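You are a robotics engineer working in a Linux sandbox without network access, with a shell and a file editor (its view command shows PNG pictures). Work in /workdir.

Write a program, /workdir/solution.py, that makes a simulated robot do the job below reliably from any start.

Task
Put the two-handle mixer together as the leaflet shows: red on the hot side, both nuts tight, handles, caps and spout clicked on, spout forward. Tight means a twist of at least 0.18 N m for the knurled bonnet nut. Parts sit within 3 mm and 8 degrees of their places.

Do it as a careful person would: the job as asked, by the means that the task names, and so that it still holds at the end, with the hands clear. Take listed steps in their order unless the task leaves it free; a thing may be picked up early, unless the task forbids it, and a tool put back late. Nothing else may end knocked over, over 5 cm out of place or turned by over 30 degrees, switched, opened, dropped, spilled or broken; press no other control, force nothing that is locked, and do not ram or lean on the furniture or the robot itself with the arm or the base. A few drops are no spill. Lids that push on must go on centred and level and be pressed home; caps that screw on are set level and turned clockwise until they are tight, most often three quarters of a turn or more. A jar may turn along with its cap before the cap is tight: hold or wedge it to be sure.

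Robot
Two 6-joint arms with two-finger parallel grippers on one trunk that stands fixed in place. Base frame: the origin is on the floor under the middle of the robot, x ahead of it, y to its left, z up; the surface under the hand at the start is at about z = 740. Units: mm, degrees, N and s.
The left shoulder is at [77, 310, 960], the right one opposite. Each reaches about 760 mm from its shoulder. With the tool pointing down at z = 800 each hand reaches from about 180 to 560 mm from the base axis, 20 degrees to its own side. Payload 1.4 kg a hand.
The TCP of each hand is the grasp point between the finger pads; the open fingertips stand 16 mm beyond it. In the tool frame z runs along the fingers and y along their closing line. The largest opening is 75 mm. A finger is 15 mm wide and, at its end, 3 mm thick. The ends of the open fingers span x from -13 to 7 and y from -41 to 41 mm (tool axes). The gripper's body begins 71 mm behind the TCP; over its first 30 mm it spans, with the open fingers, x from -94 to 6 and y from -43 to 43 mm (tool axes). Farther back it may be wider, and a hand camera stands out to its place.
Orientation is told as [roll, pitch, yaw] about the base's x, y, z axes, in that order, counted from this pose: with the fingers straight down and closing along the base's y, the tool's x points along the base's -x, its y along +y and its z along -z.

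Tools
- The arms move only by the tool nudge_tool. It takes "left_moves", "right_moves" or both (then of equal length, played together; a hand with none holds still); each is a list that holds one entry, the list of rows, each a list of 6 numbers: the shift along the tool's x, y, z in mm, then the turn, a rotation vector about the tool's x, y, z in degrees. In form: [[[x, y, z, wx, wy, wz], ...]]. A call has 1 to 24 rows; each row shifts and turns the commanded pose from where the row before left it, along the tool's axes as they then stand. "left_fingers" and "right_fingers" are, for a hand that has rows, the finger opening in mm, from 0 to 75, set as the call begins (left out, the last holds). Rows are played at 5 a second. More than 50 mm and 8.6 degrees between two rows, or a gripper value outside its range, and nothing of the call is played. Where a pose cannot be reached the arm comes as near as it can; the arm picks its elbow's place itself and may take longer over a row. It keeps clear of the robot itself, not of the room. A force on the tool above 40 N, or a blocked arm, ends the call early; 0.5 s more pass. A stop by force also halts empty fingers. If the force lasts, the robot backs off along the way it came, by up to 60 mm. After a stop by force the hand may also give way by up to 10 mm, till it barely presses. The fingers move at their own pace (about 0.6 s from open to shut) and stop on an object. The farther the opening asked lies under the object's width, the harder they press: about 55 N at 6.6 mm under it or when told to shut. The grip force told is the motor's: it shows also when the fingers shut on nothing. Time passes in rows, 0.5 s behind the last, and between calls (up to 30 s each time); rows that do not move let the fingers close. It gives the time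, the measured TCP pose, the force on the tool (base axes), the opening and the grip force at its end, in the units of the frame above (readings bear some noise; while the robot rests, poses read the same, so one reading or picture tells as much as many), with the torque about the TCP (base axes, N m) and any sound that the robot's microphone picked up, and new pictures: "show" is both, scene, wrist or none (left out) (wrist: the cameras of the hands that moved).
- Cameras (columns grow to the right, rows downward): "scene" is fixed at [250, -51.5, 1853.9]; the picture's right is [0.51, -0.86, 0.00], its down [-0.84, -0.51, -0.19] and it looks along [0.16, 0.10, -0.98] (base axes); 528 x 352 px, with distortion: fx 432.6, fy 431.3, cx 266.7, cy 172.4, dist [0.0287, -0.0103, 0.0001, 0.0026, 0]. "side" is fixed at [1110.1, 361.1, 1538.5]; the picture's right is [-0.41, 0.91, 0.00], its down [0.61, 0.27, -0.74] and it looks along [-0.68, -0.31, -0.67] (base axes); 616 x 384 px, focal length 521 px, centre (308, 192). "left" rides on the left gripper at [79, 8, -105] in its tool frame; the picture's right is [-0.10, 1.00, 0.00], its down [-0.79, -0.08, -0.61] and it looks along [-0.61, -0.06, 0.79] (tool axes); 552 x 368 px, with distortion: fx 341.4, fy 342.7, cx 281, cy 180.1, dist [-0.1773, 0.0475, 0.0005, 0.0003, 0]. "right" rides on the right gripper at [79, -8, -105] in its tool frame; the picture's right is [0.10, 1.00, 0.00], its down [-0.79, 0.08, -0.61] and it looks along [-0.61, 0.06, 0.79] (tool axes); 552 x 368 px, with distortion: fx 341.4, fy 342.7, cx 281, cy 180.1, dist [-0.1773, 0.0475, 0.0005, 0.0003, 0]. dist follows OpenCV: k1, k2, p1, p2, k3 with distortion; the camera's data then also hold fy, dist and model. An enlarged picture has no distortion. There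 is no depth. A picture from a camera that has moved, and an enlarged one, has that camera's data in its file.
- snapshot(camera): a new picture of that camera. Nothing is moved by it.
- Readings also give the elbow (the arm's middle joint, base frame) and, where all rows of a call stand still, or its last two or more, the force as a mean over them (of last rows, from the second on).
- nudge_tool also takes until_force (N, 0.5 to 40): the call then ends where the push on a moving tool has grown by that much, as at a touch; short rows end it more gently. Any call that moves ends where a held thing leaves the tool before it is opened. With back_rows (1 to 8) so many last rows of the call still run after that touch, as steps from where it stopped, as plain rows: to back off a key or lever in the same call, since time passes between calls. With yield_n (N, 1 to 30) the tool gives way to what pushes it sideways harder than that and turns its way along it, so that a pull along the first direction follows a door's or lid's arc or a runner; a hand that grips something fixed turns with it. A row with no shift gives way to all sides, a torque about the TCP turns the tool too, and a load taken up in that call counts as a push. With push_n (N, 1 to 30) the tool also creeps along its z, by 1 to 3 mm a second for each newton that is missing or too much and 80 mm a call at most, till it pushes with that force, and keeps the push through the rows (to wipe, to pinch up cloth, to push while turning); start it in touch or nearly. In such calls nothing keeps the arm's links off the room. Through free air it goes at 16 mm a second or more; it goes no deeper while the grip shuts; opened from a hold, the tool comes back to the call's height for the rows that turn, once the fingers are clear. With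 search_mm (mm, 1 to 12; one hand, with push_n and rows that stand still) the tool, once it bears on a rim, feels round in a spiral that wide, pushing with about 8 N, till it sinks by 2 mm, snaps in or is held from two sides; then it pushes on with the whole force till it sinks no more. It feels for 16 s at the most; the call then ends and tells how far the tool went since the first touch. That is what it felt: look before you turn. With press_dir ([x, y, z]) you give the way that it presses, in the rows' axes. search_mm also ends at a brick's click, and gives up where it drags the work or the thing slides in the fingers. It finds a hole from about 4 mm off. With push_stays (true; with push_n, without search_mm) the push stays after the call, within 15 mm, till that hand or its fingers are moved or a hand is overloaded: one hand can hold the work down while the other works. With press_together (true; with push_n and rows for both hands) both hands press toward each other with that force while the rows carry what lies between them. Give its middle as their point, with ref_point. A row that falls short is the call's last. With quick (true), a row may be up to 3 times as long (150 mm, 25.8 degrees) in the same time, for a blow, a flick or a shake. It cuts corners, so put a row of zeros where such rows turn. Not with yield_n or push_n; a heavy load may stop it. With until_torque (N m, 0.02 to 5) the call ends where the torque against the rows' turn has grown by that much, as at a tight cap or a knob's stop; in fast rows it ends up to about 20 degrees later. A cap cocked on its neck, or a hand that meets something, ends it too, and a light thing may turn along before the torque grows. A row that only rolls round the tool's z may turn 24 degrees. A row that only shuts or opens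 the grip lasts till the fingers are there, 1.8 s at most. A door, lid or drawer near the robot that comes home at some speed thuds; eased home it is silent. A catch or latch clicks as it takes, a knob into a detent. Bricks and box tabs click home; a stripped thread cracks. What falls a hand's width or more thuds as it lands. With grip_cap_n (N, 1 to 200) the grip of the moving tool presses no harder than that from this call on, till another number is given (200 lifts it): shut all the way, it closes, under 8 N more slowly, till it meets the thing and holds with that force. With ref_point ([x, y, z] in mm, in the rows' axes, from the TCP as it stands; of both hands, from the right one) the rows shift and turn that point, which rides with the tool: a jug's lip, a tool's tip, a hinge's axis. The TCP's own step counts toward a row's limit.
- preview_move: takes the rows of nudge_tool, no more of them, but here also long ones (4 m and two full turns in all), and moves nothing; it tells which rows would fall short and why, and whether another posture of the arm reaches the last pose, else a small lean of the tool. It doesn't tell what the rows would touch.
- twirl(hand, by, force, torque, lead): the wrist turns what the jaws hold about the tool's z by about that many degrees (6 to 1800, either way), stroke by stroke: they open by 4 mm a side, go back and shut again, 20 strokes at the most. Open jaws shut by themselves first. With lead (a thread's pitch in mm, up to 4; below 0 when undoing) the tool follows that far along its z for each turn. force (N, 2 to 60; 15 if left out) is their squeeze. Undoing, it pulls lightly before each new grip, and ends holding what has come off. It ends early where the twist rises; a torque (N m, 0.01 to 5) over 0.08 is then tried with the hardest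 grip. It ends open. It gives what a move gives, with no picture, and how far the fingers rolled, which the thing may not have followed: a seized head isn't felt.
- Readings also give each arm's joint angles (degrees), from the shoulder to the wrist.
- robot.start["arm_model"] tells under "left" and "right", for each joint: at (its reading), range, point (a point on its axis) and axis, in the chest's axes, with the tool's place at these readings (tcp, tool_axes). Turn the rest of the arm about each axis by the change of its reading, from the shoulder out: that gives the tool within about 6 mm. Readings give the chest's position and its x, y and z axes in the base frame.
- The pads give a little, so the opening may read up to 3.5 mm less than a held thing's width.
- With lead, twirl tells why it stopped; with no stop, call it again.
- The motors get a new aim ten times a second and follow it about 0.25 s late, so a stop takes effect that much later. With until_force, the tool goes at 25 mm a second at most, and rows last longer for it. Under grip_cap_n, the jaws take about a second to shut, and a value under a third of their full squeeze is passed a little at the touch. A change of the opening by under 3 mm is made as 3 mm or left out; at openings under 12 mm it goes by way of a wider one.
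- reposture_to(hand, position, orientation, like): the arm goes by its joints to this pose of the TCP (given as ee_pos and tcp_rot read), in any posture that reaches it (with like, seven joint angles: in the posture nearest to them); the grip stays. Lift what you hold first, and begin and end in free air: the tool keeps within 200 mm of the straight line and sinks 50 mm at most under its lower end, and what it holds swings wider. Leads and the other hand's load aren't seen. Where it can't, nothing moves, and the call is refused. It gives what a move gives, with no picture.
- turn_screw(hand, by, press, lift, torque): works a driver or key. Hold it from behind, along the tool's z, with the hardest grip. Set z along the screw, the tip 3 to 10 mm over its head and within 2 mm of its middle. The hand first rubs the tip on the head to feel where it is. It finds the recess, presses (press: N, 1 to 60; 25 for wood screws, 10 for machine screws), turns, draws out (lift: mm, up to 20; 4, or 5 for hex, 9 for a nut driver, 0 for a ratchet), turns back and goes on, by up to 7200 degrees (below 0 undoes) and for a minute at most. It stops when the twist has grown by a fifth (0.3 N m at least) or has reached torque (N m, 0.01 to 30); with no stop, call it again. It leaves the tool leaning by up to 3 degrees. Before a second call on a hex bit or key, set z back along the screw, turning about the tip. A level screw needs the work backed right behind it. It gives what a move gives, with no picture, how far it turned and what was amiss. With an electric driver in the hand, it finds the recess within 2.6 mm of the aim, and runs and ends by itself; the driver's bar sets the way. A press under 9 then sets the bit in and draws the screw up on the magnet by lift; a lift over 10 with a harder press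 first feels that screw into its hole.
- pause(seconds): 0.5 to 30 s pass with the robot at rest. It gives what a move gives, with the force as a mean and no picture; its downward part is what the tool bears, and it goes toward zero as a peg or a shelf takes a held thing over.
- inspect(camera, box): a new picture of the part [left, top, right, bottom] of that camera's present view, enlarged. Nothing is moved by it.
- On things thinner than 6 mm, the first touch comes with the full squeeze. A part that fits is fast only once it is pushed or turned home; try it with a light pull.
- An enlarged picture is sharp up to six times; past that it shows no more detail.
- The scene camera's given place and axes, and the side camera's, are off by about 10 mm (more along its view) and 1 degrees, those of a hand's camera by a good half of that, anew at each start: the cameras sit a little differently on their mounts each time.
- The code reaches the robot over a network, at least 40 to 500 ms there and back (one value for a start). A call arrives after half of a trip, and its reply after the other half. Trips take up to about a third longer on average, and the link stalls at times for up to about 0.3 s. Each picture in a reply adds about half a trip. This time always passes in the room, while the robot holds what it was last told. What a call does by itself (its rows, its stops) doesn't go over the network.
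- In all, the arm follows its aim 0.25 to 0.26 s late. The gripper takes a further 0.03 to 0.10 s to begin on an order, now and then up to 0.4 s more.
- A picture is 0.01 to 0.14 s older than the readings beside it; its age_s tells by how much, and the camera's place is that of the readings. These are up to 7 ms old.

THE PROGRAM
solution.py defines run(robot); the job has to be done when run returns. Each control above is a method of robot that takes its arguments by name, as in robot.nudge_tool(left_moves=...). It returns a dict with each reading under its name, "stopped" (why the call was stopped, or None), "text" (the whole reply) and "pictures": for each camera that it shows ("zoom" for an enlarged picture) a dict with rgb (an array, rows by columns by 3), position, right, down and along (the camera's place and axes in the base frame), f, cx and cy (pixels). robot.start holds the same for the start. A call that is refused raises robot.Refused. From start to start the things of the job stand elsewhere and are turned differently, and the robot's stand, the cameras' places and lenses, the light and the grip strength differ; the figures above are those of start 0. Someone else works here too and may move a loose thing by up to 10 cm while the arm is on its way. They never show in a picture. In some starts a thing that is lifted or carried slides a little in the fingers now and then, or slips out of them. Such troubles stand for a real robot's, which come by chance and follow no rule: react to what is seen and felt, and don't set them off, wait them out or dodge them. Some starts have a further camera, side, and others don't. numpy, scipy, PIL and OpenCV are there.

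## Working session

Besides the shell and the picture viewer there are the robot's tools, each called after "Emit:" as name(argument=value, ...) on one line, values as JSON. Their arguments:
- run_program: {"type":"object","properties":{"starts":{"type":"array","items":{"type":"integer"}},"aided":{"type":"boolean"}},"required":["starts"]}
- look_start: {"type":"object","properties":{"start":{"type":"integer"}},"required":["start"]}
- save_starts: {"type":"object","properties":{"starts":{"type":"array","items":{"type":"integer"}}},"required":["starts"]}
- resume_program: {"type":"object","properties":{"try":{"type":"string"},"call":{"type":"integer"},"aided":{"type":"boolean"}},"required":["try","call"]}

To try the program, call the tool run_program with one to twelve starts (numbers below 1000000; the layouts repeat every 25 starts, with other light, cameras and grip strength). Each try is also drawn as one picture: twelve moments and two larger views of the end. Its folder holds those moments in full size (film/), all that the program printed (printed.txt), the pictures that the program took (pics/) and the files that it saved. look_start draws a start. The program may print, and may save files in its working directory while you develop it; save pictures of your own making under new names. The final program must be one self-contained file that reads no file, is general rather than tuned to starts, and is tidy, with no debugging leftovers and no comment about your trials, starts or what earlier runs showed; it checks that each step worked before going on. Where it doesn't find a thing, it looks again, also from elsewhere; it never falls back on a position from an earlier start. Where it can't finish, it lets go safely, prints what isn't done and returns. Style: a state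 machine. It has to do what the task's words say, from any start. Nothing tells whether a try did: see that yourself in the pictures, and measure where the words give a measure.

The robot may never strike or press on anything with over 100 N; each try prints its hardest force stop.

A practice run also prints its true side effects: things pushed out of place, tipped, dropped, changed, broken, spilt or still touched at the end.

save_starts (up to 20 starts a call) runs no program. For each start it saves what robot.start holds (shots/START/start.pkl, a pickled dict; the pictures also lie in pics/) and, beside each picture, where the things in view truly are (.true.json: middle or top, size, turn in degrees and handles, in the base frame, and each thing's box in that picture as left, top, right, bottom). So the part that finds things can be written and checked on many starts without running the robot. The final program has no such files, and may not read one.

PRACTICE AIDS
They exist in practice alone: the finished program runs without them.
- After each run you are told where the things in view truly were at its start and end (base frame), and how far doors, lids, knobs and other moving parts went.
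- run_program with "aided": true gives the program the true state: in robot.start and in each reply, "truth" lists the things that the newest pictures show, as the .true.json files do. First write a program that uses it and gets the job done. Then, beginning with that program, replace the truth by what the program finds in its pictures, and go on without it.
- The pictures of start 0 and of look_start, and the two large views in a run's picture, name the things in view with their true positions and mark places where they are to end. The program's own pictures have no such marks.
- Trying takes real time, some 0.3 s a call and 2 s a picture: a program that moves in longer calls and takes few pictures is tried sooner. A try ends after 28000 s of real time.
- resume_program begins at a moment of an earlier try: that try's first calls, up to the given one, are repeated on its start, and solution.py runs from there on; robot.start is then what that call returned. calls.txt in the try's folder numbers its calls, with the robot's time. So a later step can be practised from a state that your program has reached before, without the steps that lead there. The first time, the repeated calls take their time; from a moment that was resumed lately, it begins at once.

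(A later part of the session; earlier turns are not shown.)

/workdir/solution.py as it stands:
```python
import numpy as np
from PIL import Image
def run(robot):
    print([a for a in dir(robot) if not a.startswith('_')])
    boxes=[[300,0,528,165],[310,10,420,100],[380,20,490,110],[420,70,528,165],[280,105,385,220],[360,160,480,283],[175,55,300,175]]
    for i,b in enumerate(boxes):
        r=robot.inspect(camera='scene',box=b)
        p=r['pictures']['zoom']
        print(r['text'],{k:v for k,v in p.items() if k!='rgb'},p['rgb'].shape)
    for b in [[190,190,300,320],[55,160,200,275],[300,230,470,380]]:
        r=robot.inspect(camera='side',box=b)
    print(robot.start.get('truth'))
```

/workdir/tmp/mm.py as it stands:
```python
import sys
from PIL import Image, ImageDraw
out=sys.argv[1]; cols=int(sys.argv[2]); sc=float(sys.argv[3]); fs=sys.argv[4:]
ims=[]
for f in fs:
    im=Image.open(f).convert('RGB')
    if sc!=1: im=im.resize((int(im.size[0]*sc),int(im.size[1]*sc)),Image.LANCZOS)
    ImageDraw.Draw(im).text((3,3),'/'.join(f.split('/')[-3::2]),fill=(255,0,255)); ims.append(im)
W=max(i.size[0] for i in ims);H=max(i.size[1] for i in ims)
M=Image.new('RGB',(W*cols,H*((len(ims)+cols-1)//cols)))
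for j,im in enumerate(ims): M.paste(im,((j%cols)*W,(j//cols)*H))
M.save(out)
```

View /workdir/tmp/a.png

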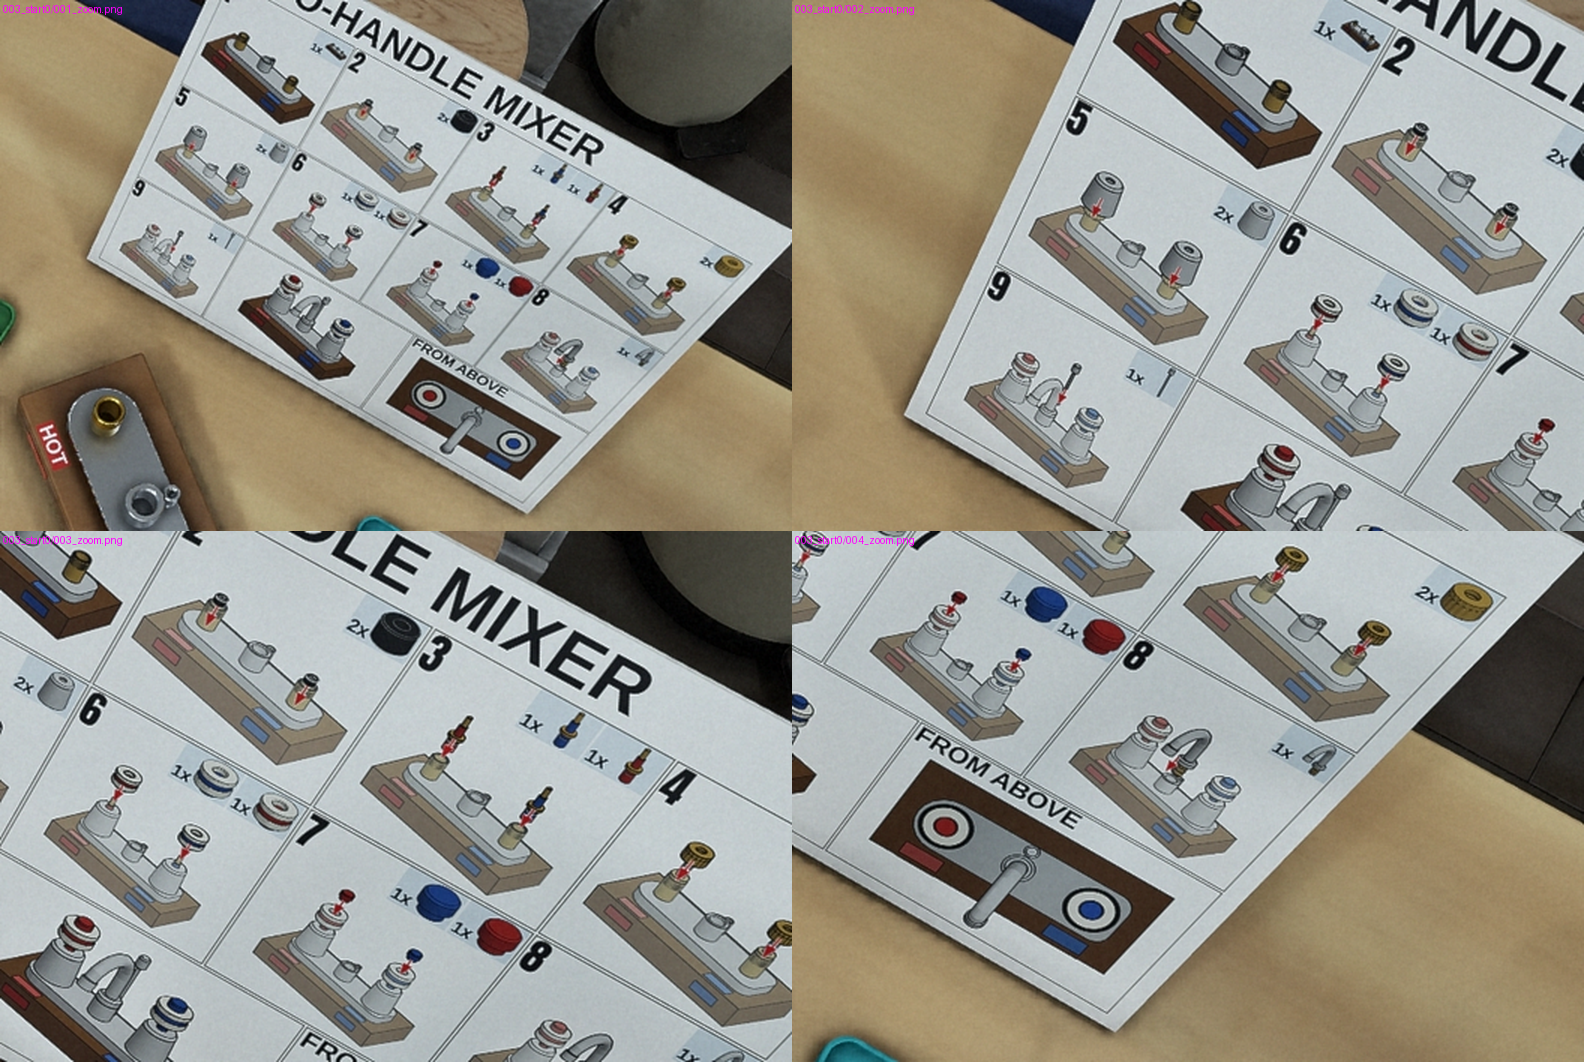

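View /workdir/tmp/b.png

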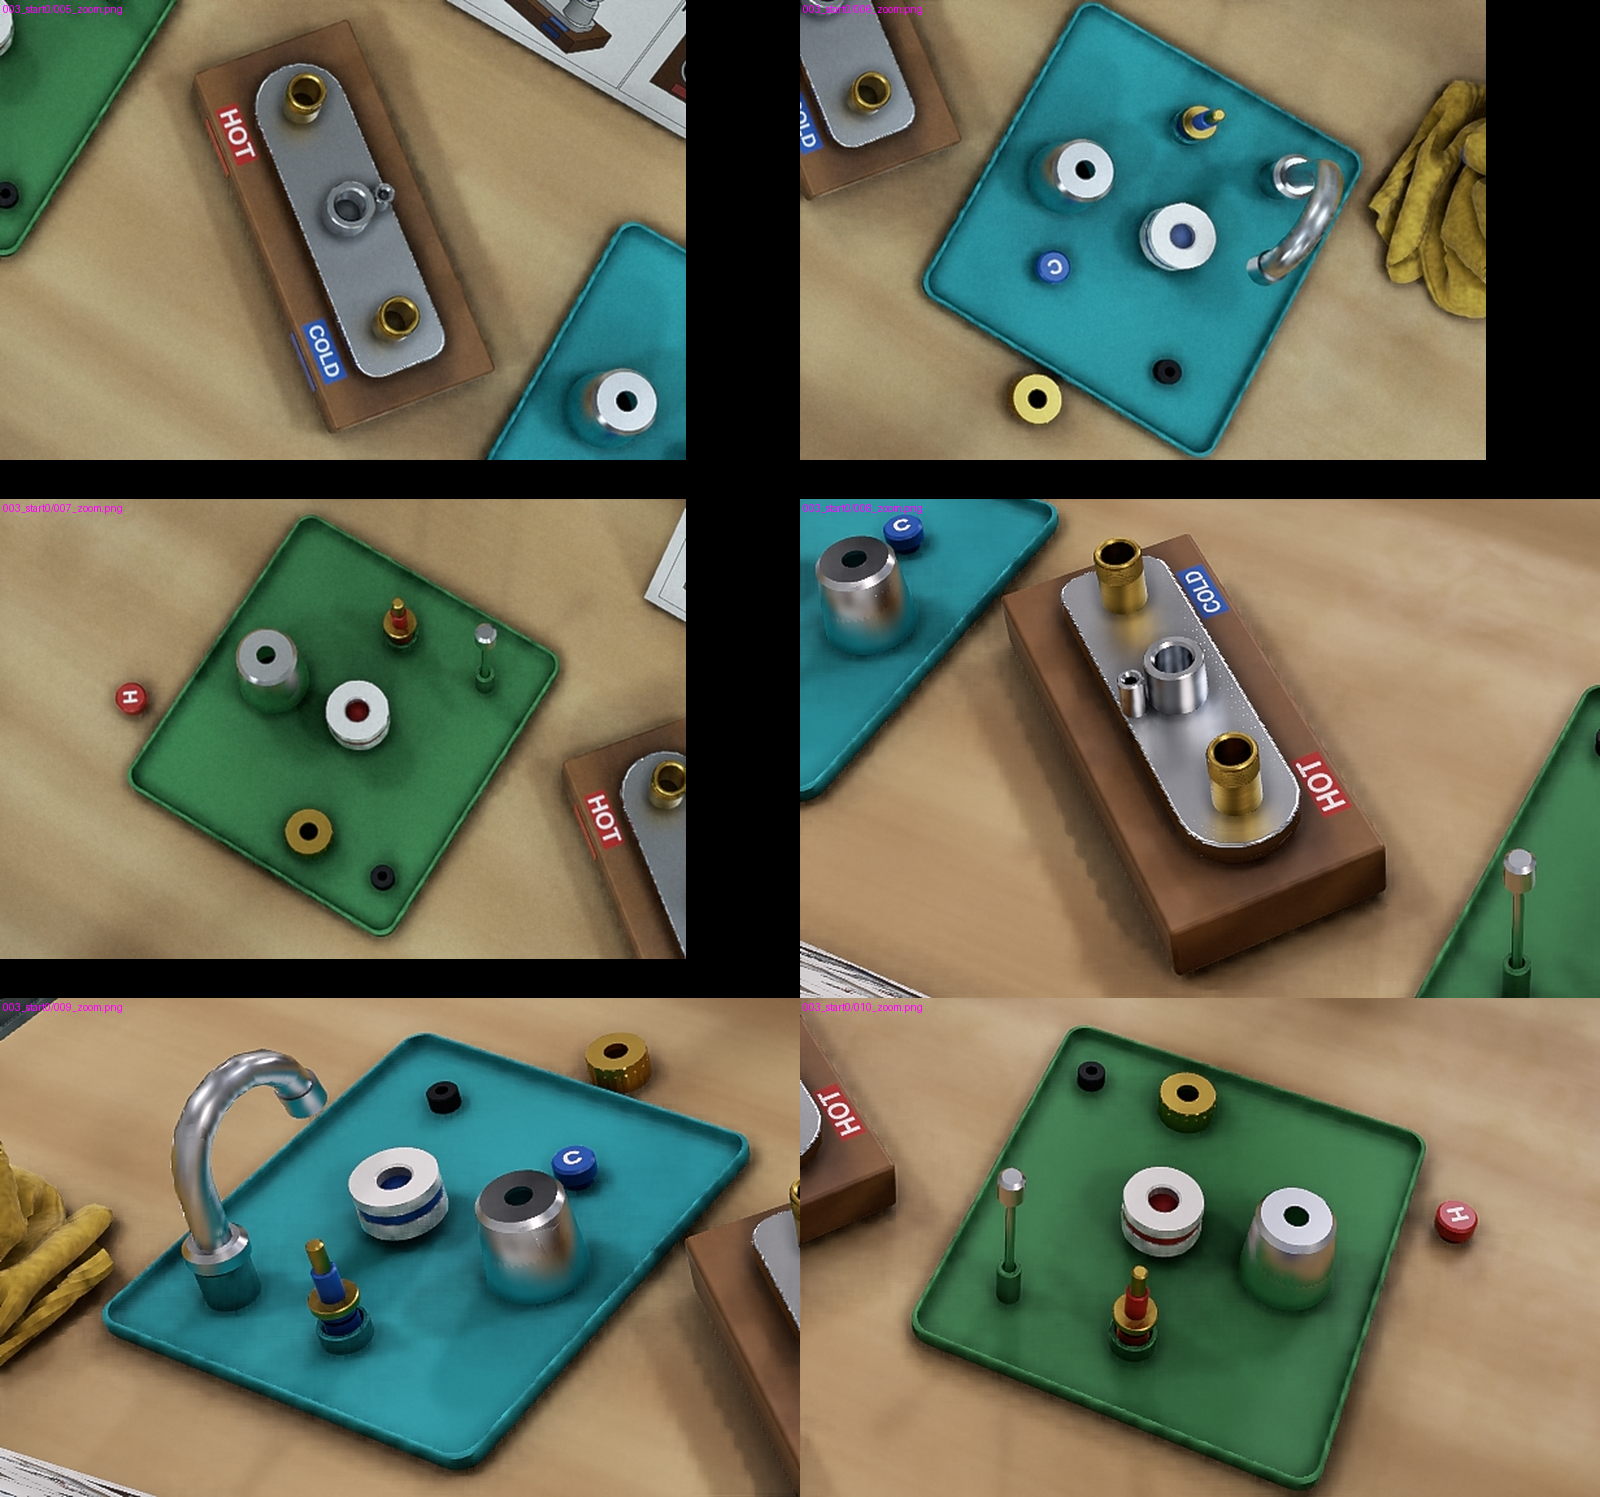

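```bash
cd /workdir; cat > tmp/kin0.py <<'E'
import pickle, numpy as np
from scipy.spatial.transform import Rotation as Rot
np.set_printoptions(precision=2,suppress=True,linewidth=150)
def fk(m,q):
    T=np.eye(4); pts=[];axs=[]
    for i in range(7):
        a=np.array(m['axis'][i]);p=np.array(m['point'][i])
        pts.append(T[:3,:3]@p+T[:3,3]);axs.append(T[:3,:3]@a)
        if np.linalg.norm(a)<.5: continue
        R=Rot.from_rotvec(a/np.linalg.norm(a)*np.radians(q[i]-m['at'][i])).as_matrix()
        E=np.eye(4);E[:3,:3]=R;E[:3,3]=p-R@p
        T=T@E
    return T[:3,:3]@m['tcp']+T[:3,3],T[:3,:3]@np.array(m['tool_axes']).T,np.array(pts),np.array(axs)
for i in [0,2,5]:
  s=pickle.load(open(f'shots/{i}/start.pkl','rb'))
  for h in ['left','right']:
    m=s['arm_model'][h]
    p,R,pts,axs=fk(m,[0,0,0,90,90,90,0])
    print(i,h,p,R.ravel());print(np.c_[pts,axs])
E
python3 tmp/kin0.py
python3 tmp/mm.py tmp/a.png 2 1.3 shots/2/pics/000_side.png shots/10/pics/000_side.png shots/20/pics/000_side.png shots/24/pics/000_side.png
```

```text
0 left [281.03 300.03  83.7 ] [-1.  0.  0.  0.  1.  0.  0.  0. -1.]
[[ 60.   300.   -40.9    0.     0.    -1.  ]
 [ 79.98 300.    -0.     0.     1.     0.  ]
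 [ 79.98 300.    -0.     0.     0.     0.  ]
 [ 80.   299.96 263.99   0.     1.     0.  ]
 [324.97 299.93 324.04   0.     1.     0.  ]
 [364.49 299.95 250.01   1.    -0.     0.  ]
 [324.96 300.01 214.74  -0.    -0.     1.  ]]
0 right [ 280.94 -299.98   83.67] [-1.  0.  0.  0.  1.  0. -0.  0. -1.]
[[  60.   -300.    -40.9     0.      0.      1.  ]
 [  79.96 -299.99    0.      0.      1.      0.  ]
 [  79.96 -299.99    0.      0.      0.      0.  ]
 [  80.03 -299.95  263.97    0.      1.     -0.  ]
 [ 324.97 -299.99  324.      0.      1.      0.  ]
 [ 364.49 -300.02  250.03   -1.      0.     -0.  ]
 [ 325.03 -299.99  214.69    0.      0.     -1.  ]]
2 left [281.07 300.02  83.66] [-1. -0. -0. -0.  1.  0.  0.  0. -1.]
[[ 60.   300.   -40.9    0.     0.    -1.  ]
 [ 80.05 299.98   0.    -0.     1.     0.  ]
 [ 80.05 299.98   0.     0.     0.     0.  ]
 [ 80.02 299.94 263.97  -0.     1.    -0.  ]
 [325.08 299.96 323.95  -0.     1.    -0.  ]
 [364.54 300.08 250.01   1.     0.    -0.  ]
 [325.08 300.   214.65   0.    -0.     1.  ]]
2 right [ 280.94 -299.97   83.65] [-1. -0. -0. -0.  1. -0.  0. -0. -1.]
[[  60.   -300.    -40.9     0.      0.      1.  ]
 [  79.95 -299.96    0.      0.      1.      0.  ]
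 [  79.95 -299.96    0.      0.      0.      0.  ]
 [  80.02 -299.98  263.99    0.      1.      0.  ]
 [ 325.04 -299.96  323.96    0.      1.      0.  ]
 [ 364.54 -300.03  249.97   -1.     -0.      0.  ]
 [ 325.04 -299.95  214.66   -0.     -0.     -1.  ]]
5 left [281.   299.97  83.74] [-1. -0.  0. -0.  1.  0. -0.  0. -1.]
[[ 60.   300.   -40.9    0.     0.    -1.  ]
 [ 80.   299.99   0.    -0.     1.     0.  ]
 [ 80.   299.99   0.     0.     0.     0.  ]
 [ 79.97 299.94 264.01  -0.     1.     0.  ]
 [324.97 300.04 324.01  -0.     1.     0.  ]
 [364.48 300.06 249.98   1.     0.     0.  ]
 [324.97 300.   214.7   -0.    -0.     1.  ]]
5 right [ 280.99 -299.99   83.71] [-1. -0. -0. -0.  1.  0.  0.  0. -1.]
[[  60.   -300.    -40.9     0.      0.      1.  ]
 [  80.   -300.02    0.     -0.      1.      0.  ]
 [  80.   -300.02    0.      0.      0.      0.  ]
 [  80.04 -300.    264.03   -0.      1.      0.  ]
 [ 325.04 -299.91  323.96   -0.      1.      0.  ]
 [ 364.48 -299.98  249.98   -1.     -0.      0.  ]
 [ 325.03 -300.02  214.75   -0.      0.     -1.  ]]
```

View /workdir/tmp/a.png

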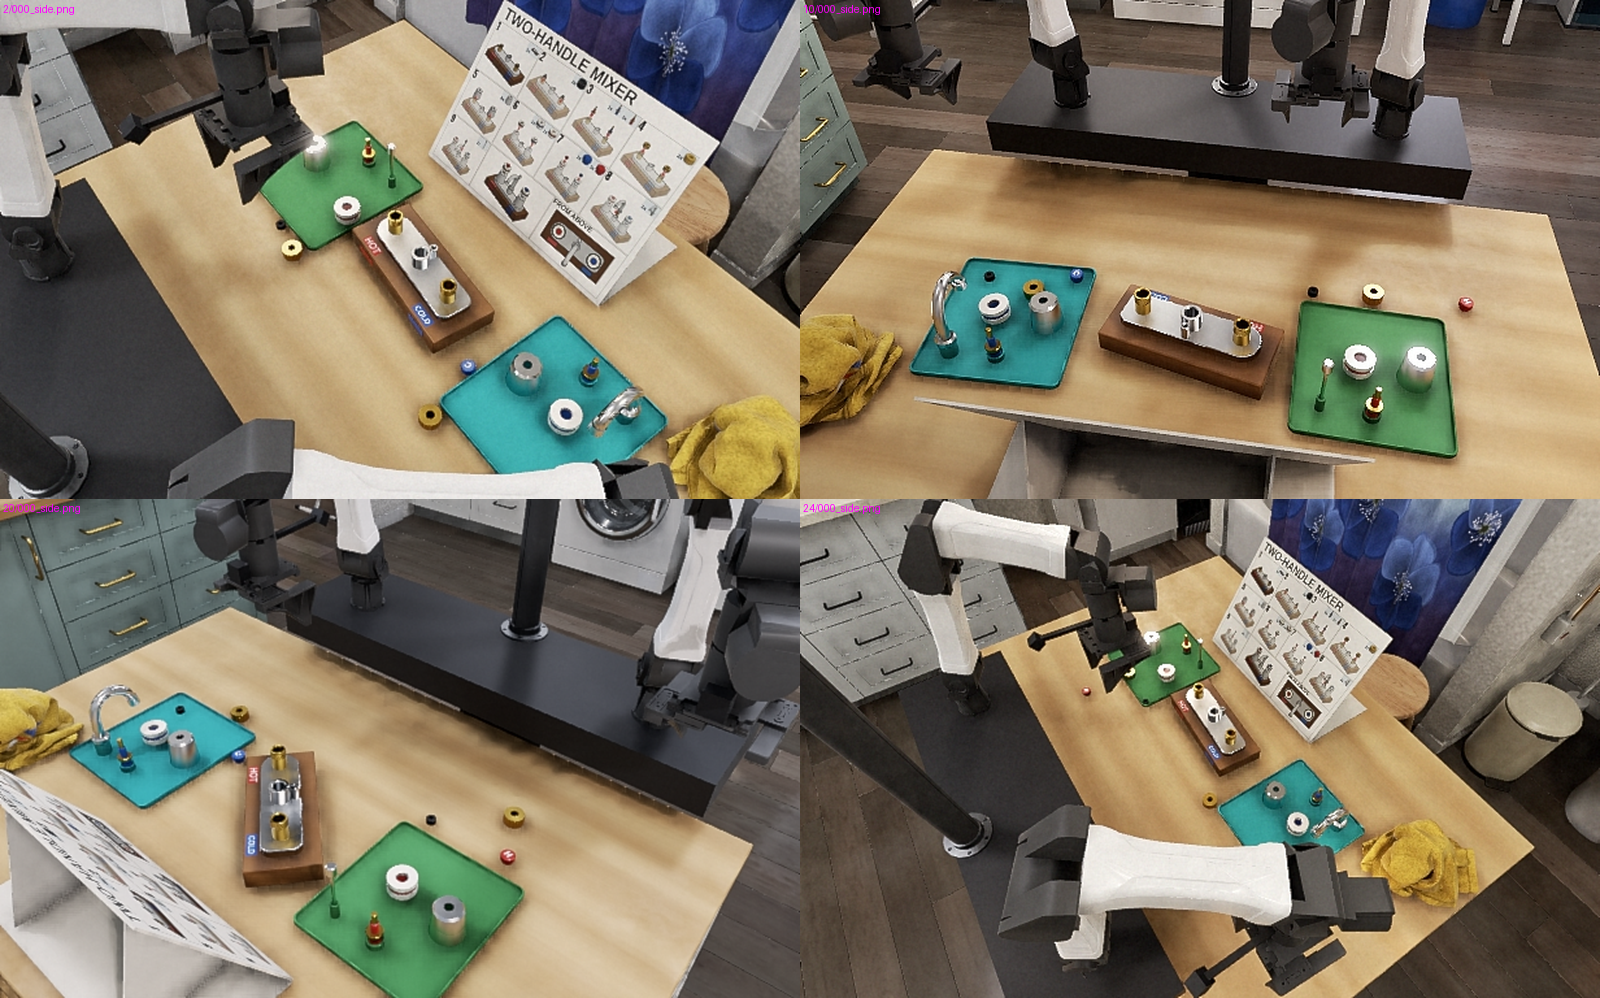

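```bash
cd /workdir; df -h . | tail -1; mkdir -p dev; cat > dev/kin.py <<'E'
import numpy as np
from scipy.spatial.transform import Rotation as Rot
DOWN=np.diag([-1.,1.,-1.])
def rv(v): return Rot.from_rotvec(np.radians(v)).as_matrix()
def rvec(R): return np.degrees(Rot.from_matrix(R).as_rotvec())
def rpy(r): return Rot.from_euler('xyz',r,degrees=True).as_matrix()@DOWN
def to_rpy(R): return Rot.from_matrix(R@DOWN).as_euler('xyz',degrees=True)
def pose(R,p):
    T=np.eye(4);T[:3,:3]=R;T[:3,3]=p;return T
def inv(T): return pose(T[:3,:3].T,-T[:3,:3].T@T[:3,3])
def aim(yaw,lean): return rv([0,0,yaw])@rv([0,-lean,0])@DOWN
SIDE={'left':1,'right':-1}
def chain(hand):
    s=SIDE[hand];y=300*s
    return (np.array([[60,y,920],[80,y,960],[80,y,1224],[325,y,1284],[325,y,1210],[325,y,1210.]]),
            np.array([[0,0,-s],[0,1,0],[0,1,0],[0,1,0],[s,0,0],[0,0,s]],float),pose(DOWN,[281,y,1043.7]))
Q0=np.array([0,0,90,90,90,0.])
LO=np.array([-148,-88,2,-88,2,-118.]);HI=np.array([173,118,175,88,178,118.])
def fk(hand,q,full=False):
    P,A,T0=chain(hand);T=np.eye(4);pts=[];axs=[]
    for p,a,d in zip(P,A,np.asarray(q)-Q0):
        pts.append(T[:3,:3]@p+T[:3,3]);axs.append(T[:3,:3]@a)
        R=rv(a*d);T=T@pose(R,p-R@p)
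    return (T@T0,np.array(pts),np.array(axs)) if full else T@T0
def ik(hand,T):
    s=SIDE[hand];R=T[:3,:3]
    W=T[:3,3]-166.3*R[:,2]-44*R[:,0]-[60,300*s,960]
    az=np.degrees(np.arctan2(W[1],W[0]))
    L=rv([0,0,-az])@R;z=L[:,2]
    side=np.degrees(np.arcsin(np.clip(z[1],-1,1)));lean=np.degrees(np.arctan2(z[0],-z[2]))
    r=np.hypot(W[0],W[1])-20-74*np.sin(np.radians(lean));h=W[2]+74*np.cos(np.radians(lean))
    d=np.hypot(r,h);a,b=264,np.hypot(245,60)
    if d>a+b: return None,a+b-d
    bend=np.degrees(np.arccos((d*d-a*a-b*b)/(2*a*b)))
    q2=90-np.degrees(np.arctan2(h,r))-np.degrees(np.arccos((a*a+d*d-b*b)/(2*a*d)))
    q3=bend+np.degrees(np.arctan2(60,245))
    M=(rv([0,-lean,0])@rv([side,0,0])).T@L@DOWN
    roll=np.degrees(np.arctan2(M[1,0],M[0,0]))
    return np.array([-s*az,q2,q3,180-lean-q2-q3,90+s*side,s*roll]),a+b-d
def q6(r,hand): return np.delete(np.array(r[hand+'_joint angles']),2)
def read_pose(r,hand): return pose(rpy(r[hand+'_tcp_rot']),r[hand+'_ee_pos'])
E
cat > dev/base.py <<'E'
import pickle,time
np.set_printoptions(precision=2,suppress=True,linewidth=170)
class Log:
    def __init__(s,robot):
        s.r=robot;s.log=[];s.start=robot.start;s.Refused=robot.Refused;s.n=0;s.last=dict(robot.start);s.add('start',{},robot.start);s.tag=None
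    def add(s,name,kw,r):
        d={k:v for k,v in r.items() if k!='pictures'}
        d['pictures']={c:dict(p) for c,p in r.get('pictures',{}).items()}
        for p in d['pictures'].values():
            p['jpg']=__import__('cv2').imencode('.png',p.pop('rgb')[...,::-1])[1]
        s.log.append((name,kw,d,getattr(s,'tag',None)))
    def __getattr__(s,name):
        if name=='tag': raise AttributeError
        f=getattr(s.r,name)
        def g(**kw):
            r=f(**kw);s.n+=1;s.add(name,kw,r)
            if 'left_ee_pos' in r or 'right_ee_pos' in r: s.last.update(r)
            return r
        return g
    def save(s): pickle.dump(s.log,open('log.pkl','wb'))
def rows_between(A,B,step=40,turn=8):
    D=inv(A)@B;w=rvec(D[:3,:3]);n=int(max(1,np.ceil(np.linalg.norm(D[:3,3])/step),np.ceil(np.linalg.norm(w)/turn)))
    rows=[];P=np.eye(4)
    for i in range(1,n+1):
        Q=pose(rv(w*i/n),D[:3,3]*i/n);E=inv(P)@Q;rows.append([float(x) for x in (*E[:3,3],*rvec(E[:3,:3]))]);P=Q
    return rows
class Arm:
    def __init__(s,R,hand): s.R=R;s.h=hand;s.cmd=read_pose(R.last,hand)
    @property
    def T(s): return read_pose(s.R.last,s.h)
    def go(s,T,fingers=None,step=40,turn=8,tail=0,quiet=False,**kw):
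        rows=rows_between(s.cmd,T,step,turn)+[[0]*6]*tail
        for i in range(0,len(rows),24):
            k=dict(kw);k[s.h+'_moves']=[rows[i:i+24]]
            if fingers is not None:k[s.h+'_fingers']=fingers
            if i+24<len(rows):k.pop('show',None)
            r=s.R.nudge_tool(**k)
            if r['stopped']:break
        s.cmd=T if not r['stopped'] else s.T
        if not quiet: s.say(T,r)
        return r
    def say(s,T,r):
        h=s.h;l=s.R.last
        print(s.R.n,h[0],'t',l['clock'],'p',s.T[:3,3],'e',s.T[:3,3]-T[:3,3],rvec(s.T[:3,:3]@T[:3,:3].T),'F',l[h+'_contact_force'],'M',l[h+'_wrist_torque'],'gap',l[h+'_finger_gap'],l[h+'_gripper_force'],r['stopped'] or '',{k:v for k,v in r.items() if 'sound' in k} or '')
def run(robot):
    R=Log(robot)
    try: main(R)
    finally: R.save()
E
cat > dev/mk.sh <<'E'
#!/bin/bash
cd /workdir; cat dev/kin.py dev/base.py "$@" > solution.py
E
chmod +x dev/mk.sh
cat > tmp/t.py <<'E'
import sys,pickle;sys.path.insert(0,'dev')
from kin import *
np.set_printoptions(precision=2,suppress=True,linewidth=150)
for i in [0,2]:
  s=pickle.load(open(f'shots/{i}/start.pkl','rb'))
  for h in SIDE:
    T=read_pose(s,h);print(q6(s,h),ik(h,T),fk(h,q6(s,h))[:3,3]-T[:3,3],rvec(fk(h,q6(s,h))[:3,:3]@T[:3,:3].T))
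for h in SIDE:
  q=np.array([20,30,60,40,70,50.]);print(ik(h,fk(h,q)))
for z in [750,800,850,900,950]:
  out=[]
  for lean in [0,10,20,30,40,50,60]:
    d=300
    while True:
        q,m=ik('left',pose(aim(0,lean),[60+d,300,z]))
        if m<6: break
        d+=2
    q,m=ik('left',pose(aim(0,lean),[60+d-2,300,z]))
    out.append((lean,d,int(q[3])))
  print(z,out)
E
python3 tmp/t.py
cat > dev/e1.py <<'E'
def main(R):
    L=Arm(R,'left');Q=Arm(R,'right')
    r=L.go(pose(aim(-30,10),[400,150,950]),show='wrist');print(r['text'])
    r=L.go(L.cmd,tail=2)
    for i in range(4): r=L.go(pose(np.eye(3),[1,0,0])@L.cmd)
    for i in range(4): r=L.go(pose(np.eye(3),[0,1,0])@L.cmd)
    for i in range(4): r=L.go(pose(np.eye(3),[0,0,1])@L.cmd)
    for i in range(4): r=L.go(pose(np.eye(3),[0,0,-1])@L.cmd)
    L.go(pose(aim(-35,20),[480,20,900]),show='wrist')
    L.go(pose(aim(-35,20),[480,20,900]),fingers=20,tail=3,show='wrist')
    L.go(pose(aim(-35,20),[480,20,900]),fingers=0,tail=3,show='wrist')
    L.go(pose(aim(-35,35),[530,20,870]),fingers=75,show='both')
    R.snapshot(camera='side')
    R.inspect(camera='left',box=[190,110,370,250])
    L.go(pose(aim(0,20),[520,230,880]),show='wrist')
    L.go(pose(aim(0,35),[560,210,850]),show='wrist')
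    Q.go(pose(aim(0,15),[480,-330,900]),show='wrist')
    Q.go(pose(aim(-20,30),[500,-320,850]),show='wrist')
    print(R.preview_move(left_moves=[[[0,0,100,0,0,0],[-200,0,0,0,0,0]]])['text'])
E
dev/mk.sh dev/e1.py
```

```text
/dev/vda        252G  1.5G   80G   2% /
[-30.    5.4  88.4  85.6  90.6 -30. ] (array([-29.99,   5.5 ,  88.32,  85.56,  90.68, -29.9 ]), np.float64(105.40192201769901)) [-0.4  -0.39  0.11] [-0.08 -0.02 -0.1 ]
[-36.3   4.4 101.4  73.7  90.7 -36.2] (array([-36.27,   4.36, 101.39,  73.72,  90.73, -36.18]), np.float64(143.63308054850012)) [-0.01 -0.07 -0.22] [ 0.04  0.01 -0.  ]
[28.5 12.2 83.2 84.5 89.9 28.5] (array([28.56, 12.27, 83.14, 84.54, 89.91, 28.56]), np.float64(91.71568522154769)) [0.05 0.3  0.08] [-0.04 -0.04 -0.  ]
[-32.2   5.2 100.8  73.5  90.6 -32. ] (array([-32.23,   5.25, 100.68,  73.56,  90.63, -32.03]), np.float64(141.4328606947384)) [-0.1   0.35 -0.31] [ 0.03 -0.01 -0.  ]
(array([20., 30., 60., 40., 70., 50.]), np.float64(41.438233026562045))
(array([20., 30., 60., 40., 70., 50.]), np.float64(41.438233026562045))
750 [(0, 486, 69), (10, 528, 60), (20, 572, 50), (30, 612, 38), (40, 652, 26), (50, 686, 13), (60, 714, 0)]
800 [(0, 480, 75), (10, 522, 65), (20, 566, 55), (30, 608, 44), (40, 650, 32), (50, 686, 19), (60, 718, 6)]
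850 [(0, 470, 81), (10, 512, 72), (20, 556, 62), (30, 598, 49), (40, 642, 38), (50, 682, 26), (60, 716, 12)]
900 [(0, 454, 87), (10, 496, 78), (20, 538, 66), (30, 584, 56), (40, 628, 43), (50, 670, 30), (60, 708, 17)]
950 [(0, 432, 93), (10, 472, 83), (20, 516, 73), (30, 564, 62), (40, 610, 49), (50, 654, 36), (60, 696, 23)]
```

Emit:
run_program(starts=[0])

```text
start 0: the program ran to its end; ended at 33 s after 29 calls; force stops 0; side effects: none; picture: runs/004_start0/film.png
truly, at the start (base frame, mm): faucet body middle [537.0, -52.0, 783.0], turned -128.0 degrees; rubber seat middle [442.0, 146.0, 749.0], turned -10.0 degrees; hot cartridge middle [600.0, 230.0, 775.0], turned -90.0 degrees; cover bell middle [525.0, 290.0, 768.0], turned -90.0 degrees; rubber seat middle [445.0, -380.0, 749.0], turned -90.0 degrees; cold cartridge middle [600.0, -315.0, 775.0], turned -90.0 degrees; cover bell middle [525.0, -260.0, 768.0], turned -90.0 degrees; drain lift rod middle [600.0, 160.0, 794.0], turned -90.0 degrees; knurled bonnet nut middle [441.0, 205.0, 752.0], turned 18.0 degrees; red banded handle middle [529.0, 220.0, 759.0], turned 28.0 degrees; hot index cap middle [459.0, 366.0, 748.0], turned 37.0 degrees; knurled bonnet nut middle [383.0, -313.0, 748.0], turned 151.0 degrees; blue banded handle middle [525.0, -340.0, 759.0], turned -90.0 degrees; cold index cap middle [465.0, -280.0, 752.0], turned 140.0 degrees; faucet spout middle [564.0, -385.0, 801.0], turned -90.0 degrees; faucet fittings tray middle [525.0, -320.0, 754.0], turned -90.0 degrees
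truly, at the end (base frame, mm): faucet body middle [537.0, -52.0, 783.0], turned -128.0 degrees; rubber seat middle [442.0, 146.0, 749.0], turned -10.0 degrees; hot cartridge middle [600.0, 230.0, 775.0], turned -90.0 degrees; cover bell middle [525.0, 290.0, 768.0], turned -90.0 degrees; rubber seat middle [445.0, -380.0, 749.0], turned -90.0 degrees; cold cartridge middle [600.0, -315.0, 775.0], turned -90.0 degrees; cover bell middle [525.0, -260.0, 768.0], turned -90.0 degrees; drain lift rod middle [600.0, 160.0, 794.0], turned -90.0 degrees; knurled bonnet nut middle [441.0, 205.0, 752.0], turned 18.0 degrees; red banded handle middle [529.0, 220.0, 759.0], turned 28.0 degrees; hot index cap middle [459.0, 366.0, 748.0], turned 37.0 degrees; knurled bonnet nut middle [383.0, -313.0, 748.0], turned 151.0 degrees; blue banded handle middle [525.0, -340.0, 759.0], turned -90.0 degrees; cold index cap middle [465.0, -280.0, 752.0], turned 140.0 degrees; faucet spout middle [564.0, -385.0, 801.0], turned -90.0 degrees; faucet tray middle [525.0, 230.0, 754.0], turned -90.0 degrees
0.06] gap 75.1 0.1  
9 l t 10.0 p [403.4 150.3 951.2] e [-0.6 -2.7  1.2] [-0.46 -0.2   0.15] F [0.5, 0.1, 0.3] M [-0.01, 0.01, 0.05] gap 75.1 0.1  
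10 l t 10.9 p [403.4 152.  950.4] e [-0.6 -2.   0.4] [-0.41 -0.11  0.15] F [1.8, -1.7, 2.1] M [-0.01, 0.02, -0.01] gap 75.1 0.1  
11 l t 11.7 p [403.4 152.3 950.2] e [-0.6 -1.7 -0.8] [-0.36 -0.03  0.15] F [-2.6, 1.4, -2.2] M [-0.05, -0.04, 0.04] gap 75.1 0.1  
12 l t 12.6 p [402.7 152.1 951. ] e [-1.3 -1.9 -1. ] [-0.31  0.06  0.15] F [-1.2, 0.0, -1.5] M [0.0, 0.0, 0.01] gap 75.1 0.0  
13 l t 13.5 p [403.3 153.  951.5] e [-0.7 -1.  -1.5] [-0.31  0.06  0.25] F [-1.6, 0.2, -1.4] M [-0.03, -0.01, 0.0] gap 75.1 0.2  
14 l t 14.4 p [403.4 152.9 952.5] e [-0.6 -1.1 -1.5] [-0.31  0.06  0.25] F [-7.6, 1.2, -3.0] M [-0.03, -0.07, 0.11] gap 75.1 0.0  
15 l t 15.2 p [403.5 152.5 953. ] e [-0.5 -1.5  0. ] [-0.36 -0.03  0.15] F [-1.7, 0.0, -0.5] M [-0.02, -0.03, 0.01] gap 75.1 0.1  
16 l t 16.1 p [403.8 152.9 953.2] e [-0.2 -1.1  1.2] [-0.41 -0.11  0.15] F [2.7, -2.2, 1.7] M [0.0, 0.09, 0.06] gap 75.1 0.1  
17 l t 17.0 p [403.  152.9 951.2] e [-1.  -1.1  0.2] [-0.31  0.06  0.15] F [2.1, -2.7, 1.9] M [0.0, 0.06, 0.0] gap 75.1 0.1  
18 l t 17.8 p [403.2 152.8 949.4] e [-0.8 -1.2 -0.6] [-0.31  0.06  0.15] F [0.2, -0.6, 2.0] M [0.05, 0.07, -0.02] gap 75.1 0.0  
19 l t 19.5 p [478.1  19.  904.1] e [-1.9 -1.   4.1] [-0.21  0.03 -0.27] F [-2.4, 2.3, -0.7] M [-0.02, -0.03, -0.03] gap 75.1 0.1  
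20 l t 21.5 p [478.3  19.1 901.8] e [-1.7 -0.9  1.8] [-0.29  0.08 -0.3 ] F [1.3, -0.5, 0.8] M [0.01, 0.02, -0.03] gap 20.5 0.1  
21 l t 23.2 p [477.9  19.1 902.9] e [-2.1 -0.9  2.9] [-0.29  0.08 -0.3 ] F [-1.6, 1.4, -0.6] M [-0.03, -0.01, -0.02] gap 0.0 38.5  
22 l t 24.4 p [529.4  18.8 867. ] e [-0.6 -1.2 -3. ] [ 0.29  0.41 -0.  ] F [9.9, -6.4, 0.0] M [0.09, 0.1, 0.09] gap 74.2 0.0  
25 l t 26.9 p [519.8 232.1 879.2] e [-0.2  2.1 -0.8] [-0.19  0.   -0.37] F [-0.7, -0.6, -0.2] M [0.02, -0.01, 0.04] gap 74.2 0.1  
26 l t 28.3 p [560.4 210.3 848.6] e [ 0.4  0.3 -1.4] [-0.33  0.2  -0.13] F [9.6, -1.5, -2.2] M [-0.02, 0.11, 0.06] gap 74.2 0.1  
27 r t 30.6 p [ 479.9 -332.8  900.9] e [-0.1 -2.8  0.9] [ 0.29 -0.   -0.22] F [-4.2, 0.7, 1.8] M [0.03, 0.06, 0.02] gap 75.1 0.0  
28 r t 32.2 p [ 501.9 -319.5  849.3] e [ 1.9  0.5 -0.7] [0.22 0.35 0.15] F [3.8, -0.8, -0.4] M [0.03, 0.11, 0.07] gap 75.1 0.2  
left hand would fall short: row 2 (row 2: the arm is stretched; short by 118.0 mm and 0.0 degrees; no clear posture reaches the last pose from here)
```

```bash
cd /workdir; ls runs/004_start0 runs/004_start0/pics | grep -v json; head -40 runs/004_start0/printed.txt; python3 tmp/mm.py tmp/a.png 3 1 $(ls runs/004_start0/pics/*.png | grep -v 000_)
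```

```text
runs/004_start0:
calls.txt
film
film.png
log.pkl
pics
printed.txt
solution.py

runs/004_start0/pics:
000_left.png
000_right.png
000_scene.png
000_side.png
001_left.png
022_left.png
023_left.png
025_left.png
026_left.png
026_scene.png
027_side.png
028_zoom.png
029_left.png
030_left.png
031_right.png
033_right.png
1 l t 2.5 p [398.  150.8 951.6] e [-2.   0.8  1.6] [-0.36 -0.03  0.05] F [-5.9, 3.1, -3.3] M [-0.04, 0.01, -0.07] gap 75.1 0.1  
clock: 2.5
left_ee_pos: [398.0, 150.8, 951.6]
left_tcp_rot: [-0.3, -10.2, -29.9]
left_contact_force: [-5.9, 3.1, -3.3]
left_wrist_torque: [-0.04, 0.01, -0.07]
left_finger_gap: 75.1
left_gripper_force: 0.1
left_joint angles: [23.9, 21.9, 0.0, 83.9, 64.1, 88.7, -5.9]
left_elbow: [168.0, 251.9, 1204.8]
right_ee_pos: [252.2, -475.8, 974.2]
right_tcp_rot: [-0.9, 0.0, -0.1]
right_contact_force: [0.9, -1.7, 0.9]
right_wrist_torque: [0.01, -0.04, -0.01]
right_finger_gap: 75.1
right_gripper_force: 0.0
right_joint angles: [-36.3, 4.4, 0.0, 101.4, 73.7, 90.7, -36.2]
right_elbow: [91.8, -323.9, 1223.1]
left joints allow a turn about the tool's z of: [110.0, -130.0]
chest position: [0.2, 0.1, 960.0]
chest axes: [[1.0, 0.0, 0.0], [0.0, 1.0, 0.0], [0.0, 0.0, 1.0]]
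2 l t 3.9 p [397.9 150.7 951.8] e [-2.1  0.7  1.8] [-0.36 -0.03  0.05] F [-2.1, 0.9, -0.8] M [-0.03, 0.05, 0.0] gap 75.1 0.0  
3 l t 4.8 p [399.9 151.5 951.2] e [-1.1  1.5  1.2] [-0.36 -0.03  0.15] F [-8.0, 3.0, -3.7] M [0.0, -0.05, -0.01] gap 75.1 0.0  
4 l t 5.7 p [400.5 150.2 951.1] e [-1.5  0.2  1.1] [-0.36 -0.03  0.05] F [-2.7, 1.2, -1.3] M [0.01, 0.0, -0.01] gap 75.1 0.1  
5 l t 6.5 p [401.6 149.2 950.9] e [-1.4 -0.8  0.9] [-0.41 -0.11  0.05] F [-2.6, 1.3, -0.8] M [0.0, 0.0, -0.01] gap 75.1 0.1  
6 l t 7.4 p [402.6 150.1 950.5] e [-1.4  0.1  0.5] [-0.41 -0.11  0.15] F [-7.9, 2.9, -2.8] M [-0.03, -0.09, 0.03] gap 75.1 0.1  
7 l t 8.2 p [403.2 149.4 951.1] e [-0.8 -1.6  1.1] [-0.46 -0.2   0.15] F [-0.3, 0.8, -0.1] M [-0.04, 0.0, 0.0] gap 75.1 0.1  
8 l t 9.1 p [403.5 150.5 951.3] e [-0.5 -1.5  1.3] [-0.46 -0.2   0.15] F [4.0, -3.4, 1.2] M [-0.02, 0.05, 0.06] gap 75.1 0.1  
9 l t 10.0 p [403.4 150.3 951.2] e [-0.6 -2.7  1.2] [-0.46 -0.2   0.15] F [0.5, 0.1, 0.3] M [-0.01, 0.01, 0.05] gap 75.1 0.1  
10 l t 10.9 p [403.4 152.  950.4] e [-0.6 -2.   0.4] [-0.41 -0.11  0.15] F [1.8, -1.7, 2.1] M [-0.01, 0.02, -0.01] gap 75.1 0.1  
11 l t 11.7 p [403.4 152.3 950.2] e [-0.6 -1.7 -0.8] [-0.36 -0.03  0.15] F [-2.6, 1.4, -2.2] M [-0.05, -0.04, 0.04] gap 75.1 0.1  
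12 l t 12.6 p [402.7 152.1 951. ] e [-1.3 -1.9 -1. ] [-0.31  0.06  0.15] F [-1.2, 0.0, -1.5] M [0.0, 0.0, 0.01] gap 75.1 0.0  
13 l t 13.5 p [403.3 153.  951.5] e [-0.7 -1.  -1.5] [-0.31  0.06  0.25] F [-1.6, 0.2, -1.4] M [-0.03, -0.01, 0.0] gap 75.1 0.2  
14 l t 14.4 p [403.4 152.9 952.5] e [-0.6 -1.1 -1.5] [-0.31  0.06  0.25] F [-7.6, 1.2, -3.0] M [-0.03, -0.07, 0.11] gap 75.1 0.0  
15 l t 15.2 p [403.5 152.5 953. ] e [-0.5 -1.5  0. ] [-0.36 -0.03  0.15] F [-1.7, 0.0, -0.5] M [-0.02, -0.03, 0.01] gap 75.1 0.1  
16 l t 16.1 p [403.8 152.9 953.2] e [-0.2 -1.1  1.2] [-0.41 -0.11  0.15] F [2.7, -2.2, 1.7] M [0.0, 0.09, 0.06] gap 75.1 0.1  
17 l t 17.0 p [403.  152.9 951.2] e [-1.  -1.1  0.2] [-0.31  0.06  0.15] F [2.1, -2.7, 1.9] M [0.0, 0.06, 0.0] gap 75.1 0.1  
18 l t 17.8 p [403.2 152.8 949.4] e [-0.8 -1.2 -0.6] [-0.31  0.06  0.15] F [0.2, -0.6, 2.0] M [0.05, 0.07, -0.02] gap 75.1 0.0  
19 l t 19.5 p [478.1  19.  904.1] e [-1.9 -1.   4.1] [-0.21  0.03 -0.27] F [-2.4, 2.3, -0.7] M [-0.02, -0.03, -0.03] gap 75.1 0.1  
20 l t 21.5 p [478.3  19.1 901.8] e [-1.7 -0.9  1.8] [-0.29  0.08 -0.3 ] F [1.3, -0.5, 0.8] M [0.01, 0.02, -0.03] gap 20.5 0.1  
```

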